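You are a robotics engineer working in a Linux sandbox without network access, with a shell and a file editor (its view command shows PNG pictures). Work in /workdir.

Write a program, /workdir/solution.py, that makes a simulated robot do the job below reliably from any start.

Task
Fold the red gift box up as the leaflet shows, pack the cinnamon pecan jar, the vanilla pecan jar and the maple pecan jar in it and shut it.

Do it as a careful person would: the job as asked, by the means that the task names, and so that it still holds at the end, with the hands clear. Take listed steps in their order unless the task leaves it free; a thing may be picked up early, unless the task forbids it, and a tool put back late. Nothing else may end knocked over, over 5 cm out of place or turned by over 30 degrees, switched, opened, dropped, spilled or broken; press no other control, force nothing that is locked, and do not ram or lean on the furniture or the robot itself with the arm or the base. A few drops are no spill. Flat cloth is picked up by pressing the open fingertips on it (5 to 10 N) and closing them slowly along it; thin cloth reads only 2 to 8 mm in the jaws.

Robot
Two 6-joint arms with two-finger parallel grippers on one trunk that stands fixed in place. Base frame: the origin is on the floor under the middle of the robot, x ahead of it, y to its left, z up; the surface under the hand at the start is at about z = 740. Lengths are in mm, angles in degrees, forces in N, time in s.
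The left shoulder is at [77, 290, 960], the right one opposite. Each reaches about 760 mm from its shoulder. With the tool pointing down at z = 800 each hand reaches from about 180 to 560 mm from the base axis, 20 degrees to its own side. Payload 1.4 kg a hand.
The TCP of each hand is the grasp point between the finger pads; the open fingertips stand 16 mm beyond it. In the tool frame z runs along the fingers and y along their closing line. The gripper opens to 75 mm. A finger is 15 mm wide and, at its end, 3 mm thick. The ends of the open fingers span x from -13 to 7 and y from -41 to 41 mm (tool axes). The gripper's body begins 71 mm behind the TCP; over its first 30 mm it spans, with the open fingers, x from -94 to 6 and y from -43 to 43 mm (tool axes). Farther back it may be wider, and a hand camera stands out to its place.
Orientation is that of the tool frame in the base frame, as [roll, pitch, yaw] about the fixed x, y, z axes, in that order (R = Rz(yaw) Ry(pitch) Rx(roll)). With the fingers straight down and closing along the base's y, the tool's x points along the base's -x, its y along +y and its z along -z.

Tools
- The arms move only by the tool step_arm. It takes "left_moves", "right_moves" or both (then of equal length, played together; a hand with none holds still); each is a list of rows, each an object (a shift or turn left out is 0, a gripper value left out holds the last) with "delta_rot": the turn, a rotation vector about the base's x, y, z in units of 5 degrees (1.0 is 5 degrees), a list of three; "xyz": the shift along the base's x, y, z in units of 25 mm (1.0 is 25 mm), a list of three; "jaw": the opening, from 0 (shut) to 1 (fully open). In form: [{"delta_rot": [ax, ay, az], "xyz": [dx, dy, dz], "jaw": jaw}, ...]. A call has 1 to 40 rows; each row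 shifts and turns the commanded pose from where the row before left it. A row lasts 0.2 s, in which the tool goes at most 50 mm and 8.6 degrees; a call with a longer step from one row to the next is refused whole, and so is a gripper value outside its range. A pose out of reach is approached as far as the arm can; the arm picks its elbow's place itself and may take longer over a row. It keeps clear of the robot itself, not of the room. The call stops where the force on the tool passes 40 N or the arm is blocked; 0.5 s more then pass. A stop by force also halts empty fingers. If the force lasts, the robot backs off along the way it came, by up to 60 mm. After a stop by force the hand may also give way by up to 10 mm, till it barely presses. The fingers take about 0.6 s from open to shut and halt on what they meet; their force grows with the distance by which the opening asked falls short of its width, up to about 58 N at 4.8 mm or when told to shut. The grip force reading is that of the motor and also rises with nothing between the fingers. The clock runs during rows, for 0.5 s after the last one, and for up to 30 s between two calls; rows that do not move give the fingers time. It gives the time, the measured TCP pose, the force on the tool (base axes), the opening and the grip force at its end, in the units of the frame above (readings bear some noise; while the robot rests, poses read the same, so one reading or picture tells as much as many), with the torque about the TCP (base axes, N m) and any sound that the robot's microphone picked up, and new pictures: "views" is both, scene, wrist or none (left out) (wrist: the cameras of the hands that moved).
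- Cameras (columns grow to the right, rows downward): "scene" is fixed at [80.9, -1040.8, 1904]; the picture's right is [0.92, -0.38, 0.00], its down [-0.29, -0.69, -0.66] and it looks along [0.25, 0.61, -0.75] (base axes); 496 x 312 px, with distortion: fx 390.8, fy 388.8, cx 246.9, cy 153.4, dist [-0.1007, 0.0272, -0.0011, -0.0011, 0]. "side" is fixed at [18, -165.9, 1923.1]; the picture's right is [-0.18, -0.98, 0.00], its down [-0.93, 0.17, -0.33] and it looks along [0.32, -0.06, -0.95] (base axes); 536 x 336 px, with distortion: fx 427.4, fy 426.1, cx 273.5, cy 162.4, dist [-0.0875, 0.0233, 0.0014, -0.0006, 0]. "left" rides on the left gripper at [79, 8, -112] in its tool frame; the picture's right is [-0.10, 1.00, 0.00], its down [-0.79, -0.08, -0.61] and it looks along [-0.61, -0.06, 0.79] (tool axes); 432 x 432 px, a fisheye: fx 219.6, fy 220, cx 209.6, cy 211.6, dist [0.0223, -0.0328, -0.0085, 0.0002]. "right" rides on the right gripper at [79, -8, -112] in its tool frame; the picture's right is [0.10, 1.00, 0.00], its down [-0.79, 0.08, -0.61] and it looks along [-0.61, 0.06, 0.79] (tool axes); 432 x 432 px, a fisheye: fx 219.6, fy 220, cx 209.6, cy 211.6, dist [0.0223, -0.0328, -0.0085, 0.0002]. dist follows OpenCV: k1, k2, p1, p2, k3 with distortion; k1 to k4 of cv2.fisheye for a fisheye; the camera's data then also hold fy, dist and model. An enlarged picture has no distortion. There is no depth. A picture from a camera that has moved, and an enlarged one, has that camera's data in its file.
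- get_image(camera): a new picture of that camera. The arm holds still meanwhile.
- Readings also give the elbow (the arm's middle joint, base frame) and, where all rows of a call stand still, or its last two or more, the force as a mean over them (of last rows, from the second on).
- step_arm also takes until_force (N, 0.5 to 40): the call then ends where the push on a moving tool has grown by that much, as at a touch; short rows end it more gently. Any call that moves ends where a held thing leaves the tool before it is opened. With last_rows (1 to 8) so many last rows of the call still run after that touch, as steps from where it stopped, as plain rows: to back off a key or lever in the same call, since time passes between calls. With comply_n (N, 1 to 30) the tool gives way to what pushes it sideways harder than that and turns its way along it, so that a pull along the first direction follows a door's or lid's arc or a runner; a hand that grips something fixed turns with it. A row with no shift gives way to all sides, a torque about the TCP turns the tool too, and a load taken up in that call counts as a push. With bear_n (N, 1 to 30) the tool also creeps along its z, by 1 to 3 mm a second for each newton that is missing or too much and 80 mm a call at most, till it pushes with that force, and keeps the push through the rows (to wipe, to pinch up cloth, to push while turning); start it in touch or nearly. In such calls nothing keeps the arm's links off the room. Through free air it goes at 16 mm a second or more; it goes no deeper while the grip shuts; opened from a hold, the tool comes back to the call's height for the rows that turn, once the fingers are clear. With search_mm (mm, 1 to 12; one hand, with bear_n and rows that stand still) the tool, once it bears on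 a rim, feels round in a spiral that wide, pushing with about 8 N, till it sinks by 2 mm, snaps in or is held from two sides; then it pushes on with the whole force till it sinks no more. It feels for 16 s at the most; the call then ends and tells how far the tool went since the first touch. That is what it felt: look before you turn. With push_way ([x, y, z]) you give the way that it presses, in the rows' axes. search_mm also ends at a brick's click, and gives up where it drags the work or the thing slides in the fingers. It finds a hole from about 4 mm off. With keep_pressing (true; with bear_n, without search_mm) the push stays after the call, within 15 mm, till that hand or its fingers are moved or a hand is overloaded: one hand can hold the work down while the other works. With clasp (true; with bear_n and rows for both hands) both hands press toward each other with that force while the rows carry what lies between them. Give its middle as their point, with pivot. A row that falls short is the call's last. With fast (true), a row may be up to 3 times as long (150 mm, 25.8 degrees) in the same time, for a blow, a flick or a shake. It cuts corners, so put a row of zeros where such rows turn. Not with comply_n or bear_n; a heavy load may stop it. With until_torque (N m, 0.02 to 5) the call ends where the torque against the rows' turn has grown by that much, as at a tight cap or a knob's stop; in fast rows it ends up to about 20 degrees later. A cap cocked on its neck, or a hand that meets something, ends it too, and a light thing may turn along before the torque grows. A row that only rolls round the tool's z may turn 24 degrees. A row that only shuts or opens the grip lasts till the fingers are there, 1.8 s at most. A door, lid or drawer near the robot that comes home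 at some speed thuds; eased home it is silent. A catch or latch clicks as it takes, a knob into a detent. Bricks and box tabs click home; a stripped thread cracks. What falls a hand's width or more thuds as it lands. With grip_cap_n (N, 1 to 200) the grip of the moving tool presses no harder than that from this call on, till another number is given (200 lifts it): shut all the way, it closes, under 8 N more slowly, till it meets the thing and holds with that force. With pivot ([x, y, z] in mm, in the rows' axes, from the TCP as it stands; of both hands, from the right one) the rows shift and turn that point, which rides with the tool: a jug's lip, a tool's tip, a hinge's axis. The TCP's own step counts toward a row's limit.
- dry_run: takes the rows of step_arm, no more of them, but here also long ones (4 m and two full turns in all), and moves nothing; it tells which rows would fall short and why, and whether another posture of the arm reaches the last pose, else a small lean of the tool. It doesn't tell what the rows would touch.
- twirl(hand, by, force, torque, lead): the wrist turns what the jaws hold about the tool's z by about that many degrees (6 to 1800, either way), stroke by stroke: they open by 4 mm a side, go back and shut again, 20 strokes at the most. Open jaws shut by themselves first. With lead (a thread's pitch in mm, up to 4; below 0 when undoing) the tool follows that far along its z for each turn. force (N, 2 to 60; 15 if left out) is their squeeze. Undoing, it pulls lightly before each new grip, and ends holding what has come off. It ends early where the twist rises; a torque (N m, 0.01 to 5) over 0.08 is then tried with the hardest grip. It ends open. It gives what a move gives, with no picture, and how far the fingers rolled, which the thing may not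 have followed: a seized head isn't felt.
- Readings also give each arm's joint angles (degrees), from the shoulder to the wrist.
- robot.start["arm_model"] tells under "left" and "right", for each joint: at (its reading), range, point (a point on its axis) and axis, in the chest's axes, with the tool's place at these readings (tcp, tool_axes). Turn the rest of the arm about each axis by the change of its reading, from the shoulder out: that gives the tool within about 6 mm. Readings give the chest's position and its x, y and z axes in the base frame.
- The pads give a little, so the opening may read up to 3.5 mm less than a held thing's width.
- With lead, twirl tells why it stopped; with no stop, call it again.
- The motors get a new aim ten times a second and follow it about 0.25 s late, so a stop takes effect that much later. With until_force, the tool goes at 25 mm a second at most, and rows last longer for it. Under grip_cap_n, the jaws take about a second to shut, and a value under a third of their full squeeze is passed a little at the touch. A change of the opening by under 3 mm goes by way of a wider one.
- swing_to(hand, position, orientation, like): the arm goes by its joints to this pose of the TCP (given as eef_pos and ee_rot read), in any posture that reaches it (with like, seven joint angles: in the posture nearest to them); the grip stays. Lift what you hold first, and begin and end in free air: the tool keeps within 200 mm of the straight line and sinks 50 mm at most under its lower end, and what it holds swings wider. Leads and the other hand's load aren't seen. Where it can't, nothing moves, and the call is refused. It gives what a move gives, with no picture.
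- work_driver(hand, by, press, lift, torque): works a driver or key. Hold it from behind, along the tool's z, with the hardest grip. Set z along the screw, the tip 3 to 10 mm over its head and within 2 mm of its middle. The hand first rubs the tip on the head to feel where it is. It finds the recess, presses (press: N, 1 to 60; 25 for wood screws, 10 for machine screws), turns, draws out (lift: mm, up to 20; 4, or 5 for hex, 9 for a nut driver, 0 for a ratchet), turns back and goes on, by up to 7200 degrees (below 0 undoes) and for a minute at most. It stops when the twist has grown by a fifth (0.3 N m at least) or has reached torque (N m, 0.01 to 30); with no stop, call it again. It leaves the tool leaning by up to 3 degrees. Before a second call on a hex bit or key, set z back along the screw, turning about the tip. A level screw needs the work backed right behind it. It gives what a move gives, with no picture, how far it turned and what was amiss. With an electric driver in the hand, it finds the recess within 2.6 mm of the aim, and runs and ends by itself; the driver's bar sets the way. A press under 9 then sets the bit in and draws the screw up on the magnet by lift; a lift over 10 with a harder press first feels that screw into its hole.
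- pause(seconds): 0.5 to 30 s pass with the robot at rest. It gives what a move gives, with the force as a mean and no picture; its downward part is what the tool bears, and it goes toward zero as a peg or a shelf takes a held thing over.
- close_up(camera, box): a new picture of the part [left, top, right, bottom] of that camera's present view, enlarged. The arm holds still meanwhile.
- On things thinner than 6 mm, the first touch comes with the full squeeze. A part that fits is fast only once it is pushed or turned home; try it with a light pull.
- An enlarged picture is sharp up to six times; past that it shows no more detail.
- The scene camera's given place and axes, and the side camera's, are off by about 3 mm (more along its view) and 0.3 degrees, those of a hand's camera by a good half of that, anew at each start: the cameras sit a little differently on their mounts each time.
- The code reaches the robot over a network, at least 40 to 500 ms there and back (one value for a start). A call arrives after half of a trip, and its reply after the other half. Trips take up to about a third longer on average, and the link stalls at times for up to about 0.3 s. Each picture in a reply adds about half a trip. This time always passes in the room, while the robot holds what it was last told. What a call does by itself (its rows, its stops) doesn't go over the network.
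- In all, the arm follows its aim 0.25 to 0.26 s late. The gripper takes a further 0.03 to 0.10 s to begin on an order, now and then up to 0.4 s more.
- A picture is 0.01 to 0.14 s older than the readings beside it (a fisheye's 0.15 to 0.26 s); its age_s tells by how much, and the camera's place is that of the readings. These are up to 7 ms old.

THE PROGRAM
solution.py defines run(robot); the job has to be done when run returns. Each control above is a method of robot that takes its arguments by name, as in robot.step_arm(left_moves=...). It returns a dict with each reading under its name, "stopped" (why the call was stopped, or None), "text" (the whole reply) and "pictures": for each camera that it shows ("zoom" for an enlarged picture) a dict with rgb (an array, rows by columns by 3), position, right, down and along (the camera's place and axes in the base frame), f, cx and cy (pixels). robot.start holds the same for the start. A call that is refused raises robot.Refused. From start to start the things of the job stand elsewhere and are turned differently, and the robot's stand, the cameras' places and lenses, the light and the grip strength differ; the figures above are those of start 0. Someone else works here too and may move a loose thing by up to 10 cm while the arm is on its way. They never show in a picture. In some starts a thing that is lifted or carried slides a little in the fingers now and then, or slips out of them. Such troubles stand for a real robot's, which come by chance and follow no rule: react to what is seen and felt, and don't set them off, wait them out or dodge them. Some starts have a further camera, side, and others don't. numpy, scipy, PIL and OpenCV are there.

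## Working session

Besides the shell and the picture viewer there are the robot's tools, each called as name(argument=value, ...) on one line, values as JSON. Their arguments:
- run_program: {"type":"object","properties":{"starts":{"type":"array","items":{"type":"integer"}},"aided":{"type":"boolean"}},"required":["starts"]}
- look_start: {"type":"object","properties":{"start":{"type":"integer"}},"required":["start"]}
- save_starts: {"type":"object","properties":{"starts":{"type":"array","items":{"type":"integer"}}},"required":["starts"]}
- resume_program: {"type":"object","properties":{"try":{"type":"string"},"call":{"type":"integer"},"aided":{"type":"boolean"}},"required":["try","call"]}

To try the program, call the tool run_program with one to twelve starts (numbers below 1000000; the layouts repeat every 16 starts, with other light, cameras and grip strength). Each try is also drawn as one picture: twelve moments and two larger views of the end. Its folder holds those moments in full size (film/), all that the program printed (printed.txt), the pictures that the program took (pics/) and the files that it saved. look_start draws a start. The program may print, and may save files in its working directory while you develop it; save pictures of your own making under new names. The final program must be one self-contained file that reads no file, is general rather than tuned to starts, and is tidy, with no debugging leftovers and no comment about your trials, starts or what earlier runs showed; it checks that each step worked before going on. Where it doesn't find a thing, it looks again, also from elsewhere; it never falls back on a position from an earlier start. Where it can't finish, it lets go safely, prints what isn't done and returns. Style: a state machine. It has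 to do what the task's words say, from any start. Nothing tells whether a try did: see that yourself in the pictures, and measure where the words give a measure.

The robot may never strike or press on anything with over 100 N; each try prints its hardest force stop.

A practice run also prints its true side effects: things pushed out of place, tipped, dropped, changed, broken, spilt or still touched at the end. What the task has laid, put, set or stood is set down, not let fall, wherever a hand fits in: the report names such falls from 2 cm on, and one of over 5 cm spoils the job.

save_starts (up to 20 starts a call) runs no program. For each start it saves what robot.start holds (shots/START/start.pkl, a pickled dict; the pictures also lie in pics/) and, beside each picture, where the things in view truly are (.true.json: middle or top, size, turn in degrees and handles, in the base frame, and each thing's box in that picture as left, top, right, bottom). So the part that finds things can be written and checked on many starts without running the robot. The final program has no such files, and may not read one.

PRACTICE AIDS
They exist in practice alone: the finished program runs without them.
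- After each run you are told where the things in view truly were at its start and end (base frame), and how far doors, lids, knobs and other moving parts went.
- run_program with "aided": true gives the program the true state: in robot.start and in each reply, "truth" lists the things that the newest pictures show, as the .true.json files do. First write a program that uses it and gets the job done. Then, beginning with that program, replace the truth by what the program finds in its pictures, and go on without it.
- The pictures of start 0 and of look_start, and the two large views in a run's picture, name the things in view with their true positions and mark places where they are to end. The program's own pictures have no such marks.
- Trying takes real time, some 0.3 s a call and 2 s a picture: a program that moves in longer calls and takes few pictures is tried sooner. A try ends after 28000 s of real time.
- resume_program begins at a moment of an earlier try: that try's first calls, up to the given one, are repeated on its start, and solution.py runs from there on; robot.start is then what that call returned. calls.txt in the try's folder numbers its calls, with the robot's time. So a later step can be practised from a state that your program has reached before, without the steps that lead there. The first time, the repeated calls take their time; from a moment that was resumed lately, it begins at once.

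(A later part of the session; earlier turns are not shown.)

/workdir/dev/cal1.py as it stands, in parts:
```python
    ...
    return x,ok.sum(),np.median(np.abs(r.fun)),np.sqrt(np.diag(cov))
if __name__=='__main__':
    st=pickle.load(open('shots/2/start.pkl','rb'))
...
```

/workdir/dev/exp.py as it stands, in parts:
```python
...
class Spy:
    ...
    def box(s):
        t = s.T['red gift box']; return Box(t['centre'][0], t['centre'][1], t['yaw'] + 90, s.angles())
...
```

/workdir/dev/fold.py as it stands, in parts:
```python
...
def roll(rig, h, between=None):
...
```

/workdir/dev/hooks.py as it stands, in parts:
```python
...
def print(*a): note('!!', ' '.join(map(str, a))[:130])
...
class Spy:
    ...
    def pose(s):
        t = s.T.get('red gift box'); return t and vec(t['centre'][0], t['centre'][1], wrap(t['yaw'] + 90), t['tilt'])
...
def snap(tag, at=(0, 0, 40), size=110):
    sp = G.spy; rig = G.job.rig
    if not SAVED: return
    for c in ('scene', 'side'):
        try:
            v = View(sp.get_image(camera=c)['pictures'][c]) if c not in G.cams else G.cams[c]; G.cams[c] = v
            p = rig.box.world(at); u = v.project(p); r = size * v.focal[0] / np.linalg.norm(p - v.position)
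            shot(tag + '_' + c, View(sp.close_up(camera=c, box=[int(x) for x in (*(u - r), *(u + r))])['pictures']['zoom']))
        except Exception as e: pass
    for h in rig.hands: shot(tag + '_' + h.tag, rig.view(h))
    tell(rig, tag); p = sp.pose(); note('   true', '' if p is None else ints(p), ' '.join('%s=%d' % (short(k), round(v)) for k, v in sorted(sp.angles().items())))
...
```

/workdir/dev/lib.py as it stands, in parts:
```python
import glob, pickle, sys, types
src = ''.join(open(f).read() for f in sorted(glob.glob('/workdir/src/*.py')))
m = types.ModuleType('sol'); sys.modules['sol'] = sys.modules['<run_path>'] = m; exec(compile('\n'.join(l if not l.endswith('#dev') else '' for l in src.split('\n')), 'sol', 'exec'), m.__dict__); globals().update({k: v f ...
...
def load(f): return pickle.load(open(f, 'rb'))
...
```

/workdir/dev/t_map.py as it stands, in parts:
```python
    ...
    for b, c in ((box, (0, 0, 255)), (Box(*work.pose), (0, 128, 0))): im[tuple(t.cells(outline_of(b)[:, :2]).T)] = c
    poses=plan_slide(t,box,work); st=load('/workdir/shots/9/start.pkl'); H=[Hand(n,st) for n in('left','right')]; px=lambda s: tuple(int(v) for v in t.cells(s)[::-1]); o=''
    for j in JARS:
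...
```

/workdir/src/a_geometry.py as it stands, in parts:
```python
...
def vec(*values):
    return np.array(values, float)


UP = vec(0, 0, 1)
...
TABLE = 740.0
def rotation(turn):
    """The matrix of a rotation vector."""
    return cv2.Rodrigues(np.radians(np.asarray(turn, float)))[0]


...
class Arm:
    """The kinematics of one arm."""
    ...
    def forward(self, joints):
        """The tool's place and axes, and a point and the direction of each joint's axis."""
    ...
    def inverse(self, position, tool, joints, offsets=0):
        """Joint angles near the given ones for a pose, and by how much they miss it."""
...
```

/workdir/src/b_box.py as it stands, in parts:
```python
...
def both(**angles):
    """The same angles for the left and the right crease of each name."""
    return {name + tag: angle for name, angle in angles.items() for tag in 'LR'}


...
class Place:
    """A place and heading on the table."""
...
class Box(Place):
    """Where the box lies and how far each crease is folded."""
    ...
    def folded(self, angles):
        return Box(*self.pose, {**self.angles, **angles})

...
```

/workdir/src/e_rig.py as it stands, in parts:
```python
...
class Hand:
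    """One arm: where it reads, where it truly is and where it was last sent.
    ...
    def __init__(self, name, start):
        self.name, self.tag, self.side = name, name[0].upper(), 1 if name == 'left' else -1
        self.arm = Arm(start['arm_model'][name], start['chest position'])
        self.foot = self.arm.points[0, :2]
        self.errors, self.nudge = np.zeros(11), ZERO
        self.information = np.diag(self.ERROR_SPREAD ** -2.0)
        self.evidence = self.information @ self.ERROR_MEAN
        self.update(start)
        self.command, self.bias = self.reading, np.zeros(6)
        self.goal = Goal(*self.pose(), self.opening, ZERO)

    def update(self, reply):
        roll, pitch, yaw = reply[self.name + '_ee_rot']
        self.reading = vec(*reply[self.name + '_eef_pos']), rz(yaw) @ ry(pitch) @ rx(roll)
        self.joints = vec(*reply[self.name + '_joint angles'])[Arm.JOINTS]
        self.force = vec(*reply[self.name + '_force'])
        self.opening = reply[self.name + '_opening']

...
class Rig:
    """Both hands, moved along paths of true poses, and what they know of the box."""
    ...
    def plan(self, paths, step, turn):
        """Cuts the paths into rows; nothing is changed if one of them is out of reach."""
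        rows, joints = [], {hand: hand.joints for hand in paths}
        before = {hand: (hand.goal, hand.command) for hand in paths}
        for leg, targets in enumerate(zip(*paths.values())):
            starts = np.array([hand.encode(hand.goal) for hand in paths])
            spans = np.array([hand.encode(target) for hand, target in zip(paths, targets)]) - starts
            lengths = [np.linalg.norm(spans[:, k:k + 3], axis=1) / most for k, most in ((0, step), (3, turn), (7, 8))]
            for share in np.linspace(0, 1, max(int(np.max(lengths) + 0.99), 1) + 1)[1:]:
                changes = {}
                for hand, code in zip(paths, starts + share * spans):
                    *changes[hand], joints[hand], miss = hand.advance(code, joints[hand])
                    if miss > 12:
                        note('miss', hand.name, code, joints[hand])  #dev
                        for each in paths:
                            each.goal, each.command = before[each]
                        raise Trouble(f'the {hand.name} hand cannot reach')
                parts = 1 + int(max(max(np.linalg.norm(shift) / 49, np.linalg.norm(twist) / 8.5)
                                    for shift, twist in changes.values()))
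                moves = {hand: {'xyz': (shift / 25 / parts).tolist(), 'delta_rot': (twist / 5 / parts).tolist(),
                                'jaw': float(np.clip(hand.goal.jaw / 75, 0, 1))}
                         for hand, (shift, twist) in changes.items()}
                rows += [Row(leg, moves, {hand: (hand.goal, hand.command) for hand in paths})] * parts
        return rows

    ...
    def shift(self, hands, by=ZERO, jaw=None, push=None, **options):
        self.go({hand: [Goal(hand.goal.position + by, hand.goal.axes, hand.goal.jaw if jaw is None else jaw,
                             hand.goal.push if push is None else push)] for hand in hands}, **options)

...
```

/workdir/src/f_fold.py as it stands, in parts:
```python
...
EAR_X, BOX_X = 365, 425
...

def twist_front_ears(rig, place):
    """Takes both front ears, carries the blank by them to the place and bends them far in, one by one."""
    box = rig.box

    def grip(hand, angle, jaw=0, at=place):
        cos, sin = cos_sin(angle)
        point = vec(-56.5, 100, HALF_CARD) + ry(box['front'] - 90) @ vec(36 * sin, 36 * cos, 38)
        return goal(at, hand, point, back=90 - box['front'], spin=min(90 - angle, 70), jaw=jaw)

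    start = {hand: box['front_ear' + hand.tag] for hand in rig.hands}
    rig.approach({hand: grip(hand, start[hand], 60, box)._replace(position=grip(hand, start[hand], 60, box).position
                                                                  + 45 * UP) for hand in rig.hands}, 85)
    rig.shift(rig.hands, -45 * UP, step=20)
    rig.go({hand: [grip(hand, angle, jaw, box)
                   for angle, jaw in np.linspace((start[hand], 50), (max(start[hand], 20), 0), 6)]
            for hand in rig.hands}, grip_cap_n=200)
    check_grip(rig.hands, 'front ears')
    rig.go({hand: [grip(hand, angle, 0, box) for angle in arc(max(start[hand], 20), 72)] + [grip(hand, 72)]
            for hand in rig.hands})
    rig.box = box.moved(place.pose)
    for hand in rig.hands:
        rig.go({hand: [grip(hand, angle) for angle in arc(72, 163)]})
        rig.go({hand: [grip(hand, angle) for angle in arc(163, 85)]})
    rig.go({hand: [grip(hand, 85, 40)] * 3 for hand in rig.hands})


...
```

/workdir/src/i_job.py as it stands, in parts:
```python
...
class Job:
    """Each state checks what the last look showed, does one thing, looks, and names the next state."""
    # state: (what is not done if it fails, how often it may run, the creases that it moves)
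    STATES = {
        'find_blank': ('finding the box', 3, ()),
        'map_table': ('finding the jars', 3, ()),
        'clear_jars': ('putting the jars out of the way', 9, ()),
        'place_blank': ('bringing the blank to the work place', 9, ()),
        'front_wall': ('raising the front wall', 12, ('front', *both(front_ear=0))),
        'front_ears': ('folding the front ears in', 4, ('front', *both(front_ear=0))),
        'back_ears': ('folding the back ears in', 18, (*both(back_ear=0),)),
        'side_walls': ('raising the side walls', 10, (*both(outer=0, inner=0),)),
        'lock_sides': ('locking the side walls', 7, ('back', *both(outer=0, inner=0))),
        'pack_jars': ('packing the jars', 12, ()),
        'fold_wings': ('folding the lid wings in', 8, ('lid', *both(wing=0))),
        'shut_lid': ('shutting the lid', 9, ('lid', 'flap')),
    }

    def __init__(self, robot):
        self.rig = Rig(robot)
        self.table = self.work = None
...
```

View /workdir/tmp/a.png

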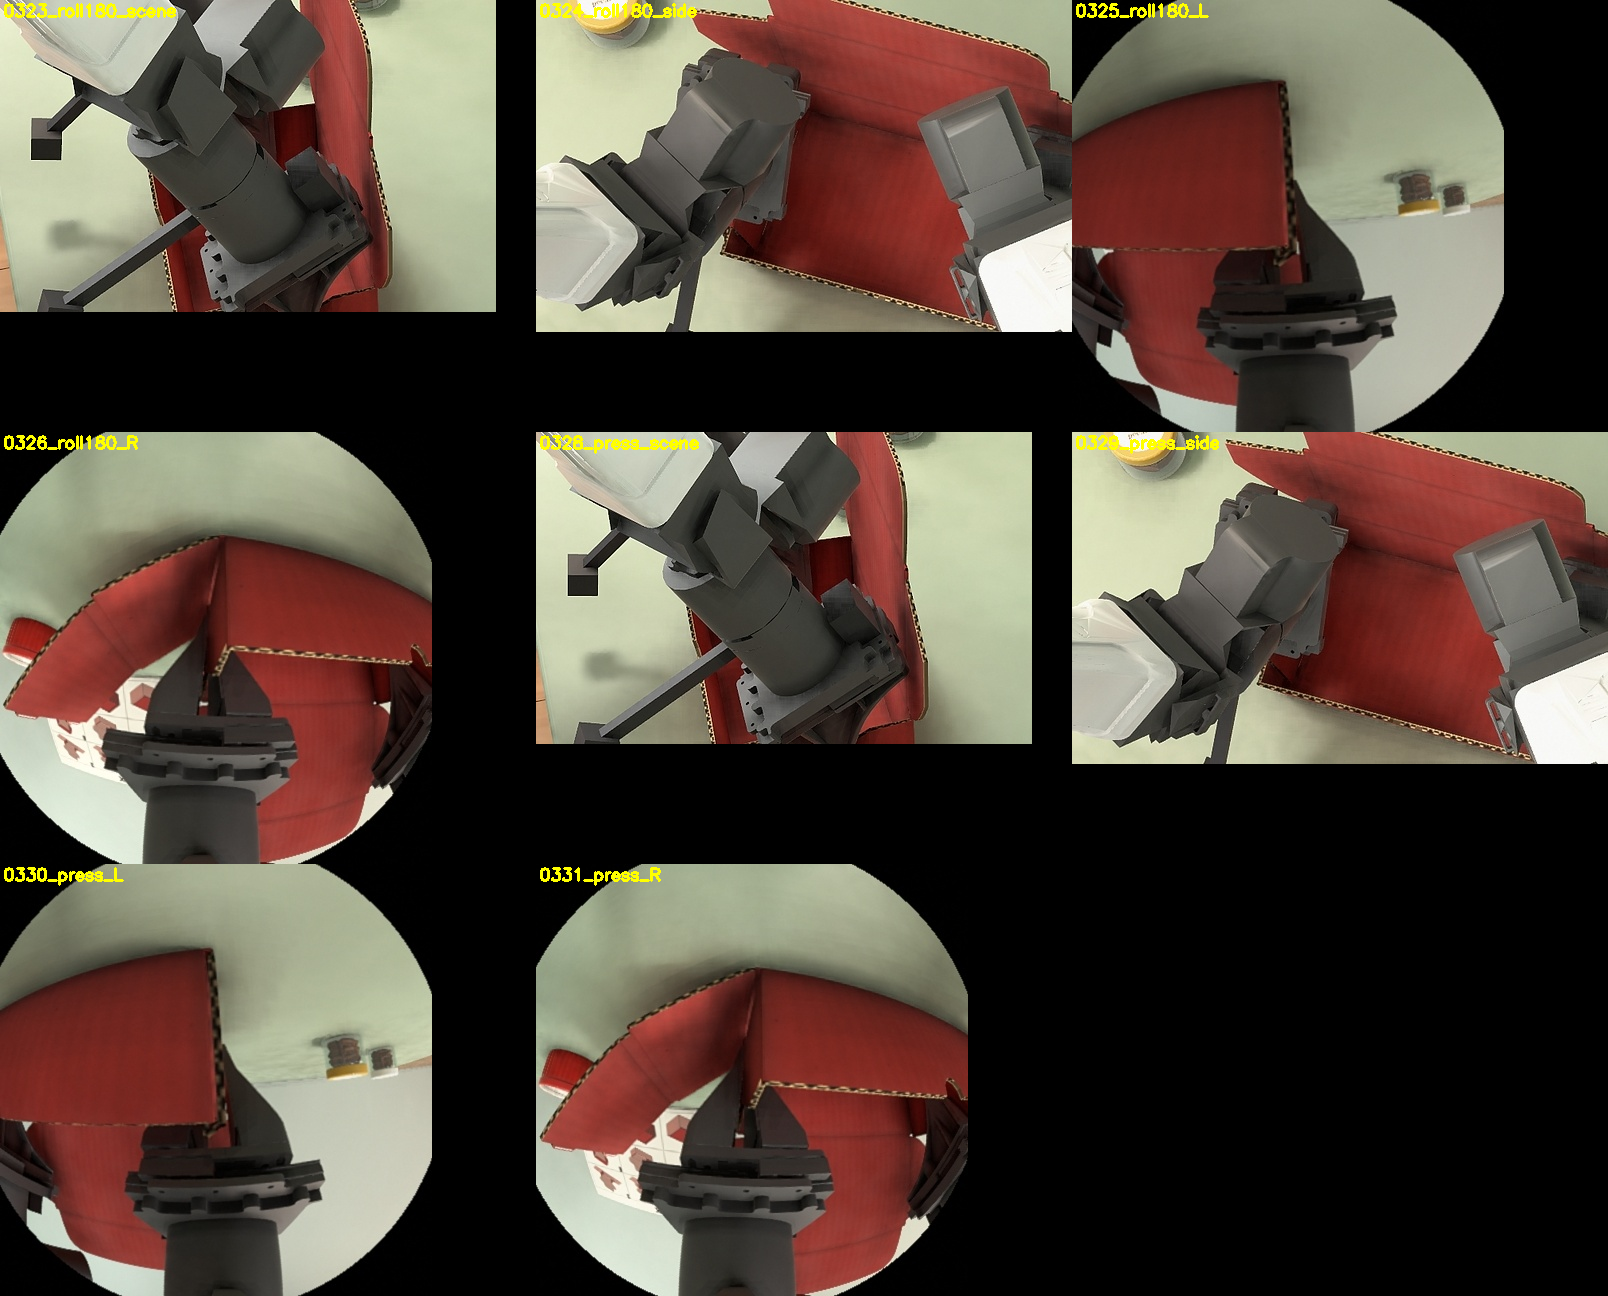

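```bash
cd /workdir && cat dev/lib.py | head -20; cat > dev/fake.py <<'EOF'
# offline kinematic check of the stages: from fake import *; trial(stage, x, y, yaw)
import sys, pickle, os, glob
exec(''.join(l for f in sorted(glob.glob('/workdir/src/*.py')) for l in open(f) if not l.rstrip().endswith('#dev')))
from scipy.spatial import cKDTree
from scipy.spatial.transform import Rotation as Rot
np.set_printoptions(precision=0, suppress=True, linewidth=200)
def _box(lo, hi, g=12):
    ax = [np.linspace(a, b, max(2, int((b - a) / g) + 1)) for a, b in zip(lo, hi)]; P = np.stack(np.meshgrid(*ax), -1).reshape(-1, 3)
    return P[((P == lo) | (P == hi)).any(1)]
OUT = np.array([(6.5,16),(-7,16),(-38.5,-21),(-54.5,-37),(-70.5,-46),(-91.5,-52),(-91.5,-62),(6.5,-62)], float)
_f = np.concatenate([np.linspace(a, b, int(np.linalg.norm(b - a) / 5) + 2) for a, b in zip(OUT, np.roll(OUT, -1, 0))])
import functools
@functools.lru_cache(None)
def cloud(name, w):
    t = np.interp(-_f[:, 1], (-16, 12, 54), (3, 8.5, 25)); sg = 1 if name == 'left' else -1
    parts = {'finger': np.concatenate([np.c_[_f[:, 0], s * (w / 2 + k * t), _f[:, 1]] for s in (1, -1) for k in (0, 1)]),
      'body': np.r_[_box(vec(-94, -48, -85), vec(6, 48, -68)), _box(vec(-92, -w / 2 - 25, -72), vec(6, w / 2 + 25, -66))],
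      'motor': np.array([(-44 + r * np.cos(a), r * np.sin(a), z) for z in range(-270, -80, 15) for r in [32 if z > -170 else 45] for a in np.arange(0, 6.28, .4)]),
      'camera': np.r_[np.linspace((-14, 0, -105), (80, 8 * sg, -118), 14), _box(vec(72, 8 * sg - 14, -140), vec(104, 8 * sg + 14, -106))]}
    return np.concatenate(list(parts.values())), np.concatenate([[k] * len(v) for k, v in parts.items()])
HANDS = ('left', 'right'); START = pickle.load(open('/workdir/shots/9/start.pkl', 'rb'))
class Fake:
    Refused = RuntimeError
    def __init__(s):
        s.start = START; s.r = {k: v for k, v in s.start.items() if k not in ('pictures', 'truth')}; s.r['text'] = ''; s.r['stopped'] = None
        s.arm = {h: Arm(s.start['arm_model'][h], s.start['chest position']) for h in HANDS}; s.p = {h: Hand(h, START).reading for h in HANDS}
        s.q = {h: s.arm[h].home.copy() for h in HANDS}; s.w = dict.fromkeys(HANDS, 75.); s.t = 0; s.worst = {}; s.path = []; s.n = 0
    def note(s, k, d, what):
        if d < s.worst.get(k, (1e9,))[0]: s.worst[k] = (float(d), '%s@%d' % (what, s.n))
    def clouds(s):
        C = {}
        for h in HANDS:
            P, lab = cloud(h, round(s.w[h] / 5) * 5); C[h] = (P @ s.p[h][1].T + s.p[h][0], lab, P)
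        return C
    def check(s):
        C = s.clouds(); L = {}
        for h in HANDS:
            P, lab, T = C[h]; m = T[:, 2] < -5; k = np.argmin(P[m, 2]); s.note('table', P[m, 2][k] - TABLE, h[0] + lab[m][k])
            d = np.hypot(np.maximum(P[:, 0] - 155, 0), np.maximum(np.abs(P[:, 2] - 812) - 23, 0)); s.note('beam', d.min(), h[0] + lab[d.argmin()])
            J = s.arm[h].forward(s.q[h])[2]; L[h] = np.r_[np.linspace(J[2], J[3], 12), np.linspace(J[3], J[4], 4)]
            m = np.minimum(s.q[h] - s.arm[h].range[:, 0], s.arm[h].range[:, 1] - s.q[h]); s.note('joint', m.min(), h[0] + str(m.argmin()))
        d, i = cKDTree(C['left'][0][::2]).query(C['right'][0][::2], distance_upper_bound=60); k = d.argmin()
        if d[k] < 60: s.note('hands', d[k], C['left'][1][2 * i[k]][:3] + '/' + C['right'][1][2 * k][:3])
        s.note('hands', cKDTree(L['left']).query(L['right'])[0].min() - 90, 'arms')
        for a, b in (HANDS, HANDS[::-1]): s.note('hands', np.linalg.norm(C[a][0][::2, None] - L[b], axis=-1).min() - 45, a[0] + 'hand/arm')
    def dry_run(s, **kw): return {'text': ''}
    def step_arm(s, left_moves=None, right_moves=None, **kw):
        M = {h: m for h, m in zip(HANDS, (left_moves, right_moves)) if m}; s.n += 1; n = len(left_moves or right_moves)
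        for k in range(n):
            for h, m in M.items():
                r = m[k]; s.p[h] = s.p[h][0] + 25 * np.array(r['xyz']), rotation(5 * np.array(r['delta_rot'])) @ s.p[h][1]; s.w[h] = max(75 * r['jaw'], 2)
                s.q[h], miss = s.arm[h].inverse(*s.p[h], s.q[h])
            s.path.append(dict(s.p))
            if (n - 1 - k) % 2 == 0: s.check()
            s.t += .2
        for h in HANDS:
            s.r[h + '_eef_pos'] = s.p[h][0]; s.r[h + '_ee_rot'] = Rot.from_matrix(s.p[h][1]).as_euler('xyz', degrees=True); s.r[h + '_opening'] = s.w[h]
            s.r[h + '_joint angles'] = np.insert(s.q[h], 2, 0); s.r[h + '_force'] = [0, 0, 0]
        s.t += .8; s.r['time'] = s.t; return dict(s.r)
    def report(s, lim={'table': 3, 'beam': 15, 'joint': 6, 'hands': 30, 'miss': -1}):
        return ' '.join('%s=%d(%s)' % (k, *v) for k, v in s.worst.items() if v[0] < lim[k]) or 'ok'
Hand.JOINT_STIFFNESS = Hand.JOINT_STIFFNESS * 1.0
_adv = Hand.advance
def _advance(h, code, joints):
    r = _adv(h, code, joints); FAKE.note('miss', -r[3], h.tag); return (*r[:3], 0)
Hand.advance = _advance
Rig.land = lambda s, hands, drop, force: s.shift(hands, -drop * UP)
Rig.aim = Rig.settle = lambda s, hands: None
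def _glance(s, hands, expected): s.box = s.box.folded(expected)
Rig.glance = _glance
class Looked(Exception): pass
def _view(s, hand): raise Looked
Rig.view = _view; _watch = Rig.watch
def watch(s, expected=None):
    try: _watch(s, expected)
    except Looked: s.box = s.box.folded(expected or {})
    return []
Rig.watch = watch
S1 = {'front': 86, **both(front_ear=-34)}; S2 = {**S1, **both(front_ear=85)}; S3 = {**S2, **both(back_ear=92)}; S4 = {**S3, **both(outer=37, inner=17)}
STAGES = {'fpry': ('front_wall', {}, 2), 'fpush': ('front_wall', {'front': 52}, 1), 'twist': ('front_ears', S1, 1), 'epry': ('back_ears', S2, 4), 'epush': ('back_ears', {**S2, **both(back_ear=60)}, 1), 'sides': ('side_walls', S3, 2), 'lock': ('lock_sides', S4, 2)}
def trial(stage, *pose):
    global FAKE, EAR_X
    FAKE = Fake(); job = Job(FAKE); state, angles, n = STAGES[stage]; job.rig.box = Box(*pose, angles); job.work = job.ear_place = Place(*pose); EAR_X = pose[0]
    job.rig.watch(); FAKE.worst = {}; FAKE.n = 0
    for _ in range(n): getattr(job, state)()
    return FAKE
if __name__ == '__main__':
    xs, ys, yaws = (eval('[%s]' % a) for a in sys.argv[2:5])
    for st in sys.argv[1].split(','):
        for yaw in yaws:
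            for x in xs:
                print(st, 'yaw', yaw, 'x', x, ' | '.join('%d: %s' % (y, trial(st, x, y, yaw).report()) for y in ys), flush=True)
EOF
time timeout 550 python3 dev/fake.py fpry,fpush,twist,epry,epush,sides 365,400,430 -130,-80,-40,0,40,85 0
```

```text
import glob, pickle, sys, types
src = ''.join(open(f).read() for f in sorted(glob.glob('/workdir/src/*.py')))
m = types.ModuleType('sol'); sys.modules['sol'] = sys.modules['<run_path>'] = m; exec(compile('\n'.join(l if not l.endswith('#dev') else '' for l in src.split('\n')), 'sol', 'exec'), m.__dict__); globals().update({k: v for k, v in m.__dict__.items() if not k.startswith('__')})
np.set_printoptions(precision=1, suppress=True, linewidth=200)
def fat(d): return View({**d, 'rgb': cv2.imdecode(d['rgb'], 1)})
def load(f): return pickle.load(open(f, 'rb'))
def tile(ims, cols, name='/workdir/tmp/a.png'):
    h = max(i.shape[0] for i in ims); w = max(i.shape[1] for i in ims); rows = -(-len(ims) // cols); o = np.zeros((rows * h, cols * w, 3), 'u1')
    for k, i in enumerate(ims): o[k // cols * h:k // cols * h + i.shape[0], k % cols * w:k % cols * w + i.shape[1]] = i if i.ndim == 3 else i[..., None]
    cv2.imwrite(name, o)
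def label(im, t): return cv2.putText(np.ascontiguousarray(im), str(t), (3, 14), 0, .5, (0, 255, 255), 1)
fpry yaw 0 x 365 -130: beam=0(rbody@15) | -80: beam=0(rbody@15) | -40: table=2(rfinger@5) beam=0(rbody@15) | 0: table=2(rfinger@5) beam=0(rbody@15) | 40: table=1(rfinger@5) beam=0(rbody@15) | 85: table=0(rfinger@5) beam=0(rbody@15) joint=2(r3@18)
fpry yaw 0 x 400 -130: table=2(rfinger@5) | -80: table=2(rfinger@5) | -40: table=1(rfinger@5) | 0: table=0(rfinger@5) | 40: table=0(rfinger@5) joint=4(r3@18) | 85: miss=-91(R@11) table=1(rfinger@5) joint=2(r3@13)
fpry yaw 0 x 430 -130: table=1(rfinger@5) | -80: table=0(rfinger@5) | -40: table=0(rfinger@5) | 0: table=0(rfinger@5) joint=4(r3@18) | 40: miss=-84(R@11) table=-5(rfinger@8) joint=1(r3@18) | 85: miss=-232(R@6) table=-206(rfinger@7) joint=3(r3@19)
fpush yaw 0 x 365 -130: ok | -80: ok | -40: ok | 0: ok | 40: ok | 85: ok
fpush yaw 0 x 400 -130: ok | -80: ok | -40: ok | 0: ok | 40: ok | 85: ok
fpush yaw 0 x 430 -130: ok | -80: ok | -40: ok | 0: ok | 40: ok | 85: ok
twist yaw 0 x 365 -130: miss=-1(L@0) joint=0(l5@1) hands=5(arms@8) | -80: joint=5(l5@1) hands=5(arms@8) | -40: hands=7(arms@8) | 0: hands=10(arms@8) | 40: hands=13(arms@7) | 85: joint=4(r5@1) hands=17(arms@7)
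twist yaw 0 x 400 -130: joint=3(l5@1) hands=8(arms@8) | -80: hands=9(arms@8) | -40: hands=10(arms@8) | 0: hands=12(arms@8) | 40: hands=15(arms@7) | 85: hands=19(lhand/arm@8)
twist yaw 0 x 430 -130: hands=11(arms@8) | -80: hands=11(arms@8) | -40: hands=12(arms@8) | 0: hands=14(arms@8) | 40: hands=17(arms@8) | 85: hands=19(lhand/arm@8)
epry yaw 0 x 365 -130: miss=-267(L@9) table=-202(lfinger@10) | -80: miss=-47(L@11) table=1(lfinger@5) | -40: table=1(lfinger@5) | 0: table=2(lfinger@5) | 40: table=1(rfinger@25) | 85: miss=-47(R@31) table=0(rfinger@25)
epry yaw 0 x 400 -130: miss=-283(L@6) table=-204(lfinger@7) | -80: miss=-286(L@12) table=-189(lfinger@13) joint=5(l3@13) | -40: miss=-31(L@11) table=-1(lfinger@5) joint=4(l3@18) | 0: table=1(lfinger@5) | 40: miss=-32(R@31) table=-1(rfinger@25) joint=4(r3@38) | 85: miss=-34(R@31) table=-2(rfinger@25)
epry yaw 0 x 430 -130: miss=-72(L@11) table=-4(lfinger@5) | -80: miss=-47(L@17) table=-3(lfinger@5) | -40: miss=-330(L@18) table=-175(lfinger@19) | 0: miss=-17(R@28) table=0(rfinger@25) | 40: miss=-330(R@38) table=-175(rfinger@39) | 85: miss=-284(R@29) table=-203(rfinger@27)
epush yaw 0 x 365 -130: ok | -80: ok | -40: ok | 0: ok | 40: ok | 85: ok
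epush yaw 0 x 400 -130: ok | -80: ok | -40: ok | 0: ok | 40: ok | 85: ok
epush yaw 0 x 430 -130: ok | -80: ok | -40: ok | 0: ok | 40: ok | 85: ok
sides yaw 0 x 365 -130: table=1(lfinger@4) | -80: ok | -40: ok | 0: ok | 40: ok | 85: ok
sides yaw 0 x 400 -130: miss=-39(L@15) table=0(lfinger@4) joint=0(l3@16) | -80: table=2(lfinger@4) | -40: ok | 0: ok | 40: ok | 85: table=1(rfinger@4)
sides yaw 0 x 430 -130: miss=-82(L@10) table=-19(lfinger@4) joint=0(l3@17) | -80: table=0(lfinger@4) joint=1(l3@16) | -40: table=2(lfinger@4) | 0: ok | 40: table=2(rfinger@4) | 85: miss=-5(R@15) table=0(rfinger@4) joint=0(r3@16)
real	0m46.159s
user	0m45.768s
sys	0m0.086s
```

```bash
cd /workdir && grep -h "stopped in\|ended" runs/*/log.txt | sed 's/[0-9.]\+/N/g' | sort | uniq -c | sort -rn | cut -c1-250 | head; grep -h -A4 " over |" runs/069_start*/log.txt runs/067_start*/log.txt | grep -E "over|front=" | cut -c1-170; grep -h -B3 -A6 "!! raising the front" runs/069_start7/log.txt | cut -c1-170
```

```text
     14    > N stopped in row N (left hand): the held thing left the tool
      6    > N stopped in row N (right hand): the force on the tool passed its limit at N N (the readings are from after the stop)
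      4 TROUBLE stopped in row N (right hand): the force on the tool passed its limit at N N (the readings are from after the stop); the commanded pose is now the measured one
      4    > N stopped in row N (left hand): the force on the tool passed its limit at N N (the readings are from after the stop)
      3 TROUBLE stopped in row N (left hand): the force on the tool passed its limit at N N (the readings are from after the stop); the commanded pose is now the measured one
      2   STOP stopped in row N (right hand): the force on the tool changed by as much as was asked; the commanded pose now lies on the row's line, as far along as the tool got
      2   !! bringing the blank to the work place: stopped in row N (left hand): the force on the tool passed its limit at N N (the readings are from after the stop); the commanded pose is now the measured one
      2    > N stopped in row N (right hand): the held thing left the tool
      2    > N stopped in row N (right hand): the force on the tool changed by as much as was asked; the commanded pose now lies on the row's line, as far along as the tool got
      2    > N stopped in row N (left hand): the force on the tool passed its limit at N N (the readings are from after the stop); the commanded pose is now the measured one
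  186 over | L 31,67,-4 e -7,5,-4 F 1,1,26 o0.0 | R -17,-44,28 e -7,-4,4 F -13,-3,23 o0.0
  191 look 402,33,1 err 6,10,0 L345/0.97(-1,-1,1) R338/0.95(0,1,2) front=77/77 feL=-19/-18 feR=-19/-18
  301 over | L 81,62,9 e -1,1,1 F -1,2,5 o0.1 | R 78,-65,9 e -4,-4,1 F -2,-5,15 o0.0
  131 over | L 35,67,-1 e -3,5,-2 F -2,-1,27 o0.0 | R -18,-42,26 e -9,-2,3 F -13,-3,25 o0.0
  136 look 409,10,-1 err 2,-6,0 L338/0.96(-1,0,1) R353/0.96(0,1,2) front=77/77 feL=-22/-21 feR=-22/-21
  222 over | L 80,64,9 e -2,3,1 F -5,5,13 o0.0 | R 79,-64,11 e -3,-3,2 F -2,-3,6 o0.0
  107 aim  err 2,3,-1 L155/0.98(1,2,-1) 
  115 aim  err 2,3,-1 R123/0.99(-1,0,1) 
   > 117 stopped in row 16 (right hand): the force on the tool passed its limit at 45 N
  !! raising the front wall: stopped in row 16 (right hand): the force on the tool passed its limit at 45 N (the readings are from afte
# 117 front_wall t=160 real=172
  120 trouble | L 38,61,4 e 0,-1,0 F 2,0,6 o0.0 | R -23,-41,29 e 0,0,0 F -7,-1,17 o0.0
  127 look 425,-138,4 err 2,4,0 L324/0.96(-1,-1,0) R301/0.99(0,1,0) front=88/88 feL=-22/-21 feR=-21/-21
# 127 front_ears t=172 real=187
  130 aim  err 2,4,0 L202/0.99(-1,5,-1) R162/0.96(-1,3,-2) 
   > 131 left hand OOR: row 1 (row 1: joint 6 at its end (1 is at the shoulder); short by 7.0 mm and 1.0 degrees)
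```

```bash
cd /workdir && for s in 9 12 7; do echo == $s; awk '/^# .* front_wall/{p=1} /^# .* back_ears/{p=0} p' runs/069_start$s/log.txt | cut -c1-150; done
```

```text
== 9
# 87 front_wall t=109 real=105
  90 aim  err 1,-7,0 R112/0.99(2,-3,-2) 
  level [1.5]
  95 rocked | R -81,-41,13 e 4,-1,-6 F -5,-2,16 o52.6
  98 rocked | R -84,-41,17 e 1,-1,-2 F -4,0,12 o60.9
  101 rocked | R -83,-41,17 e 2,-1,-2 F -7,-3,10 o60.7
  104 look 402,6,-2 err -1,-8,-1 R114/0.99(0,0,0) front=15/15
# 104 front_wall t=143 real=145
  107 aim  err -1,-8,-1 R171/0.99(0,-1,-1) 
  111 grip panel | R -84,-42,49 e 3,-2,3 F -1,1,-1 o2.4
  112 bent | R -34,-41,55 e 6,-1,3 F 5,3,6 o2.1
  116 look 409,5,-1 err 1,-9,0 L328/0.96(1,-1,0) R338/0.97(-1,1,3) front=51/52
# 116 front_wall t=164 real=165
  118 aim  err 1,-9,0 L159/0.97(3,2,0) 
  128 aim  err 1,-9,0 R122/0.99(0,3,-2) 
  131 over | L 35,67,-1 e -3,5,-2 F -2,-1,27 o0.0 | R -18,-42,26 e -9,-2,3 F -13,-3,25 o0.0
  136 look 409,10,-1 err 2,-6,0 L338/0.96(-1,0,1) R353/0.96(0,1,2) front=77/77 feL=-22/-21 feR=-22/-21
# 136 front_wall t=196 real=194
# 136 front_ears t=196 real=194
  139 aim  err 2,-6,0 L162/0.99(2,4,-2) R181/0.94(2,-1,-2) 
  144 grip front ears | L -53,134,42 e 0,0,1 F -4,2,6 o2.6 | R -50,-135,42 e 3,-1,1 F -3,-1,0 o2.7
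  153 look 376,12,0 err 4,-5,0 L341/0.96(0,-3,1) R338/0.97(0,3,1) feL=87/84 feR=87/84
# 153 front_ears t=232 real=239
== 12
# 125 front_wall t=150 real=161
  128 aim  err 5,10,0 R111/0.99(1,0,-3) 
  level [1.4]
  135 rocked | R -82,-41,14 e 3,-1,-4 F -8,-5,14 o53.6
  138 rocked | R -81,-39,15 e 4,1,-4 F -7,-5,8 o52.4
  141 rocked | R -81,-38,16 e 4,2,-3 F -5,-2,10 o52.8
  144 look 399,30,1 err 2,9,0 R113/0.99(-2,-1,0) front=5/4
# 144 front_wall t=186 real=195
  147 aim  err 2,9,0 R109/0.99(0,-1,0) 
  level [1.5]
  153 rocked | R -84,-41,16 e 1,-1,-3 F -6,-2,21 o62.2
  156 rocked | R -85,-41,18 e 0,-1,-1 F 1,5,17 o59.6
  159 rocked | R -85,-41,18 e 0,-1,-2 F -6,-3,13 o58.4
  162 look 398,29,1 err 3,8,0 R111/0.99(1,0,-1) front=21/20
# 162 front_wall t=217 real=228
  165 aim  err 3,8,0 R170/0.99(0,-2,0) 
  168 grip panel | R -81,-43,42 e 3,-3,2 F -2,1,-1 o2.8
  169 bent | R -38,-42,47 e 4,-2,0 F -4,-4,2 o2.8
  173 look 403,28,1 err 4,7,0 L334/0.97(0,-2,0) R332/0.96(0,2,3) front=51/52
# 173 front_wall t=236 real=257
  175 aim  err 4,7,0 L156/0.98(2,2,-1) 
  183 aim  err 4,7,0 R118/0.99(0,2,-2) 
  186 over | L 31,67,-4 e -7,5,-4 F 1,1,26 o0.0 | R -17,-44,28 e -7,-4,4 F -13,-3,23 o0.0
  191 look 402,33,1 err 6,10,0 L345/0.97(-1,-1,1) R338/0.95(0,1,2) front=77/77 feL=-19/-18 feR=-19/-18
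# 191 front_wall t=265 real=292
# 191 front_ears t=265 real=292
  194 aim  err 6,10,0 L177/0.99(1,4,-2) R181/0.96(1,1,-2) 
  199 grip front ears | L -52,134,44 e 1,0,3 F -3,3,4 o2.5 | R -51,-134,45 e 2,0,3 F -2,-2,1 o2.4
   > 203 right hand OOR: row 9 (row 9: the arm would meet the other arm; short by 4.0 mm and 7.0 degrees)
  !! folding the front ears in: out of reach
# 203 front_ears t=292 real=328
  206 trouble | L -24,104,51 e 6,1,4 F 2,0,7 o2.8 | R -24,-71,51 e 0,0,0 F 0,-2,7 o2.4
  213 look 377,45,0 err 6,12,0 L315/0.97(0,-2,2) R324/0.96(0,2,2) front=74/74 feL=85/85 feR=77/72
== 7
# 72 front_wall t=84 real=81
  75 aim  err 3,3,0 R105/0.99(2,2,0) 
  level [6.5]
  83 rocked | R -83,-39,21 e 2,1,-2 F -6,-1,19 o63.2
  86 rocked | R -84,-39,23 e 1,1,-2 F -4,0,14 o60.3
  89 rocked | R -84,-39,22 e 1,1,-2 F -5,-1,12 o60.0
  92 look 392,-130,-1 err 2,3,0 R114/1.00(1,-1,-1) front=18/18
# 92 front_wall t=119 real=123
  95 aim  err 2,3,0 R171/0.99(-2,-1,1) 
  100 grip panel | R -80,-41,46 e 4,-1,4 F -1,0,-1 o2.5
  101 bent | R -36,-42,51 e 5,-2,3 F -1,0,4 o2.5
  105 look 397,-130,-1 err 2,3,-1 L326/0.97(-1,0,0) R316/0.99(1,0,-1) front=52/52
# 105 front_wall t=140 real=155
  107 aim  err 2,3,-1 L155/0.98(1,2,-1) 
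  115 aim  err 2,3,-1 R123/0.99(-1,0,1) 
   > 117 stopped in row 16 (right hand): the force on the tool passed its limit at 45 N
  !! raising the front wall: stopped in row 16 (right hand): the force on the tool passed its limit at 45 N (the readings are from afte
# 117 front_wall t=160 real=172
  120 trouble | L 38,61,4 e 0,-1,0 F 2,0,6 o0.0 | R -23,-41,29 e 0,0,0 F -7,-1,17 o0.0
  127 look 425,-138,4 err 2,4,0 L324/0.96(-1,-1,0) R301/0.99(0,1,0) front=88/88 feL=-22/-21 feR=-21/-21
# 127 front_ears t=172 real=187
  130 aim  err 2,4,0 L202/0.99(-1,5,-1) R162/0.96(-1,3,-2) 
   > 131 left hand OOR: row 1 (row 1: joint 6 at its end (1 is at the shoulder); short by 7.0 mm and 1.0 degrees)
  !! folding the front ears in: out of reach
# 131 front_ears t=181 real=193
  134 trouble | L -52,99,111 e 0,0,0 F 0,0,0 o60.3 | R -74,-134,79 e 0,0,0 F 0,1,-2 o60.3
   > 135 left hand OOR: row 2 (row 2: joint 6 at its end (1 is at the shoulder); short by 22.0 mm and 5.0 degrees)
  140 look 424,-134,4 err 1,8,0 L344/0.97(-1,-2,2) R314/0.99(0,2,1) front=88/88 feL=-22/-21 feR=-22/-21
  143 aim  err 1,8,0 L183/0.99(0,6,-2) R164/0.96(-1,2,-1) 
  149 grip front ears | L -49,133,40 e -4,-1,0 F -4,3,2 o2.0 | R -47,-135,39 e -1,-1,-1 F -3,-1,0 o2.6
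  158 look 362,-127,-2 err 1,12,0 L342/0.96(-1,-2,1) R339/0.99(0,2,2) feL=85/82 feR=86/83
# 158 front_ears t=228 real=253
```

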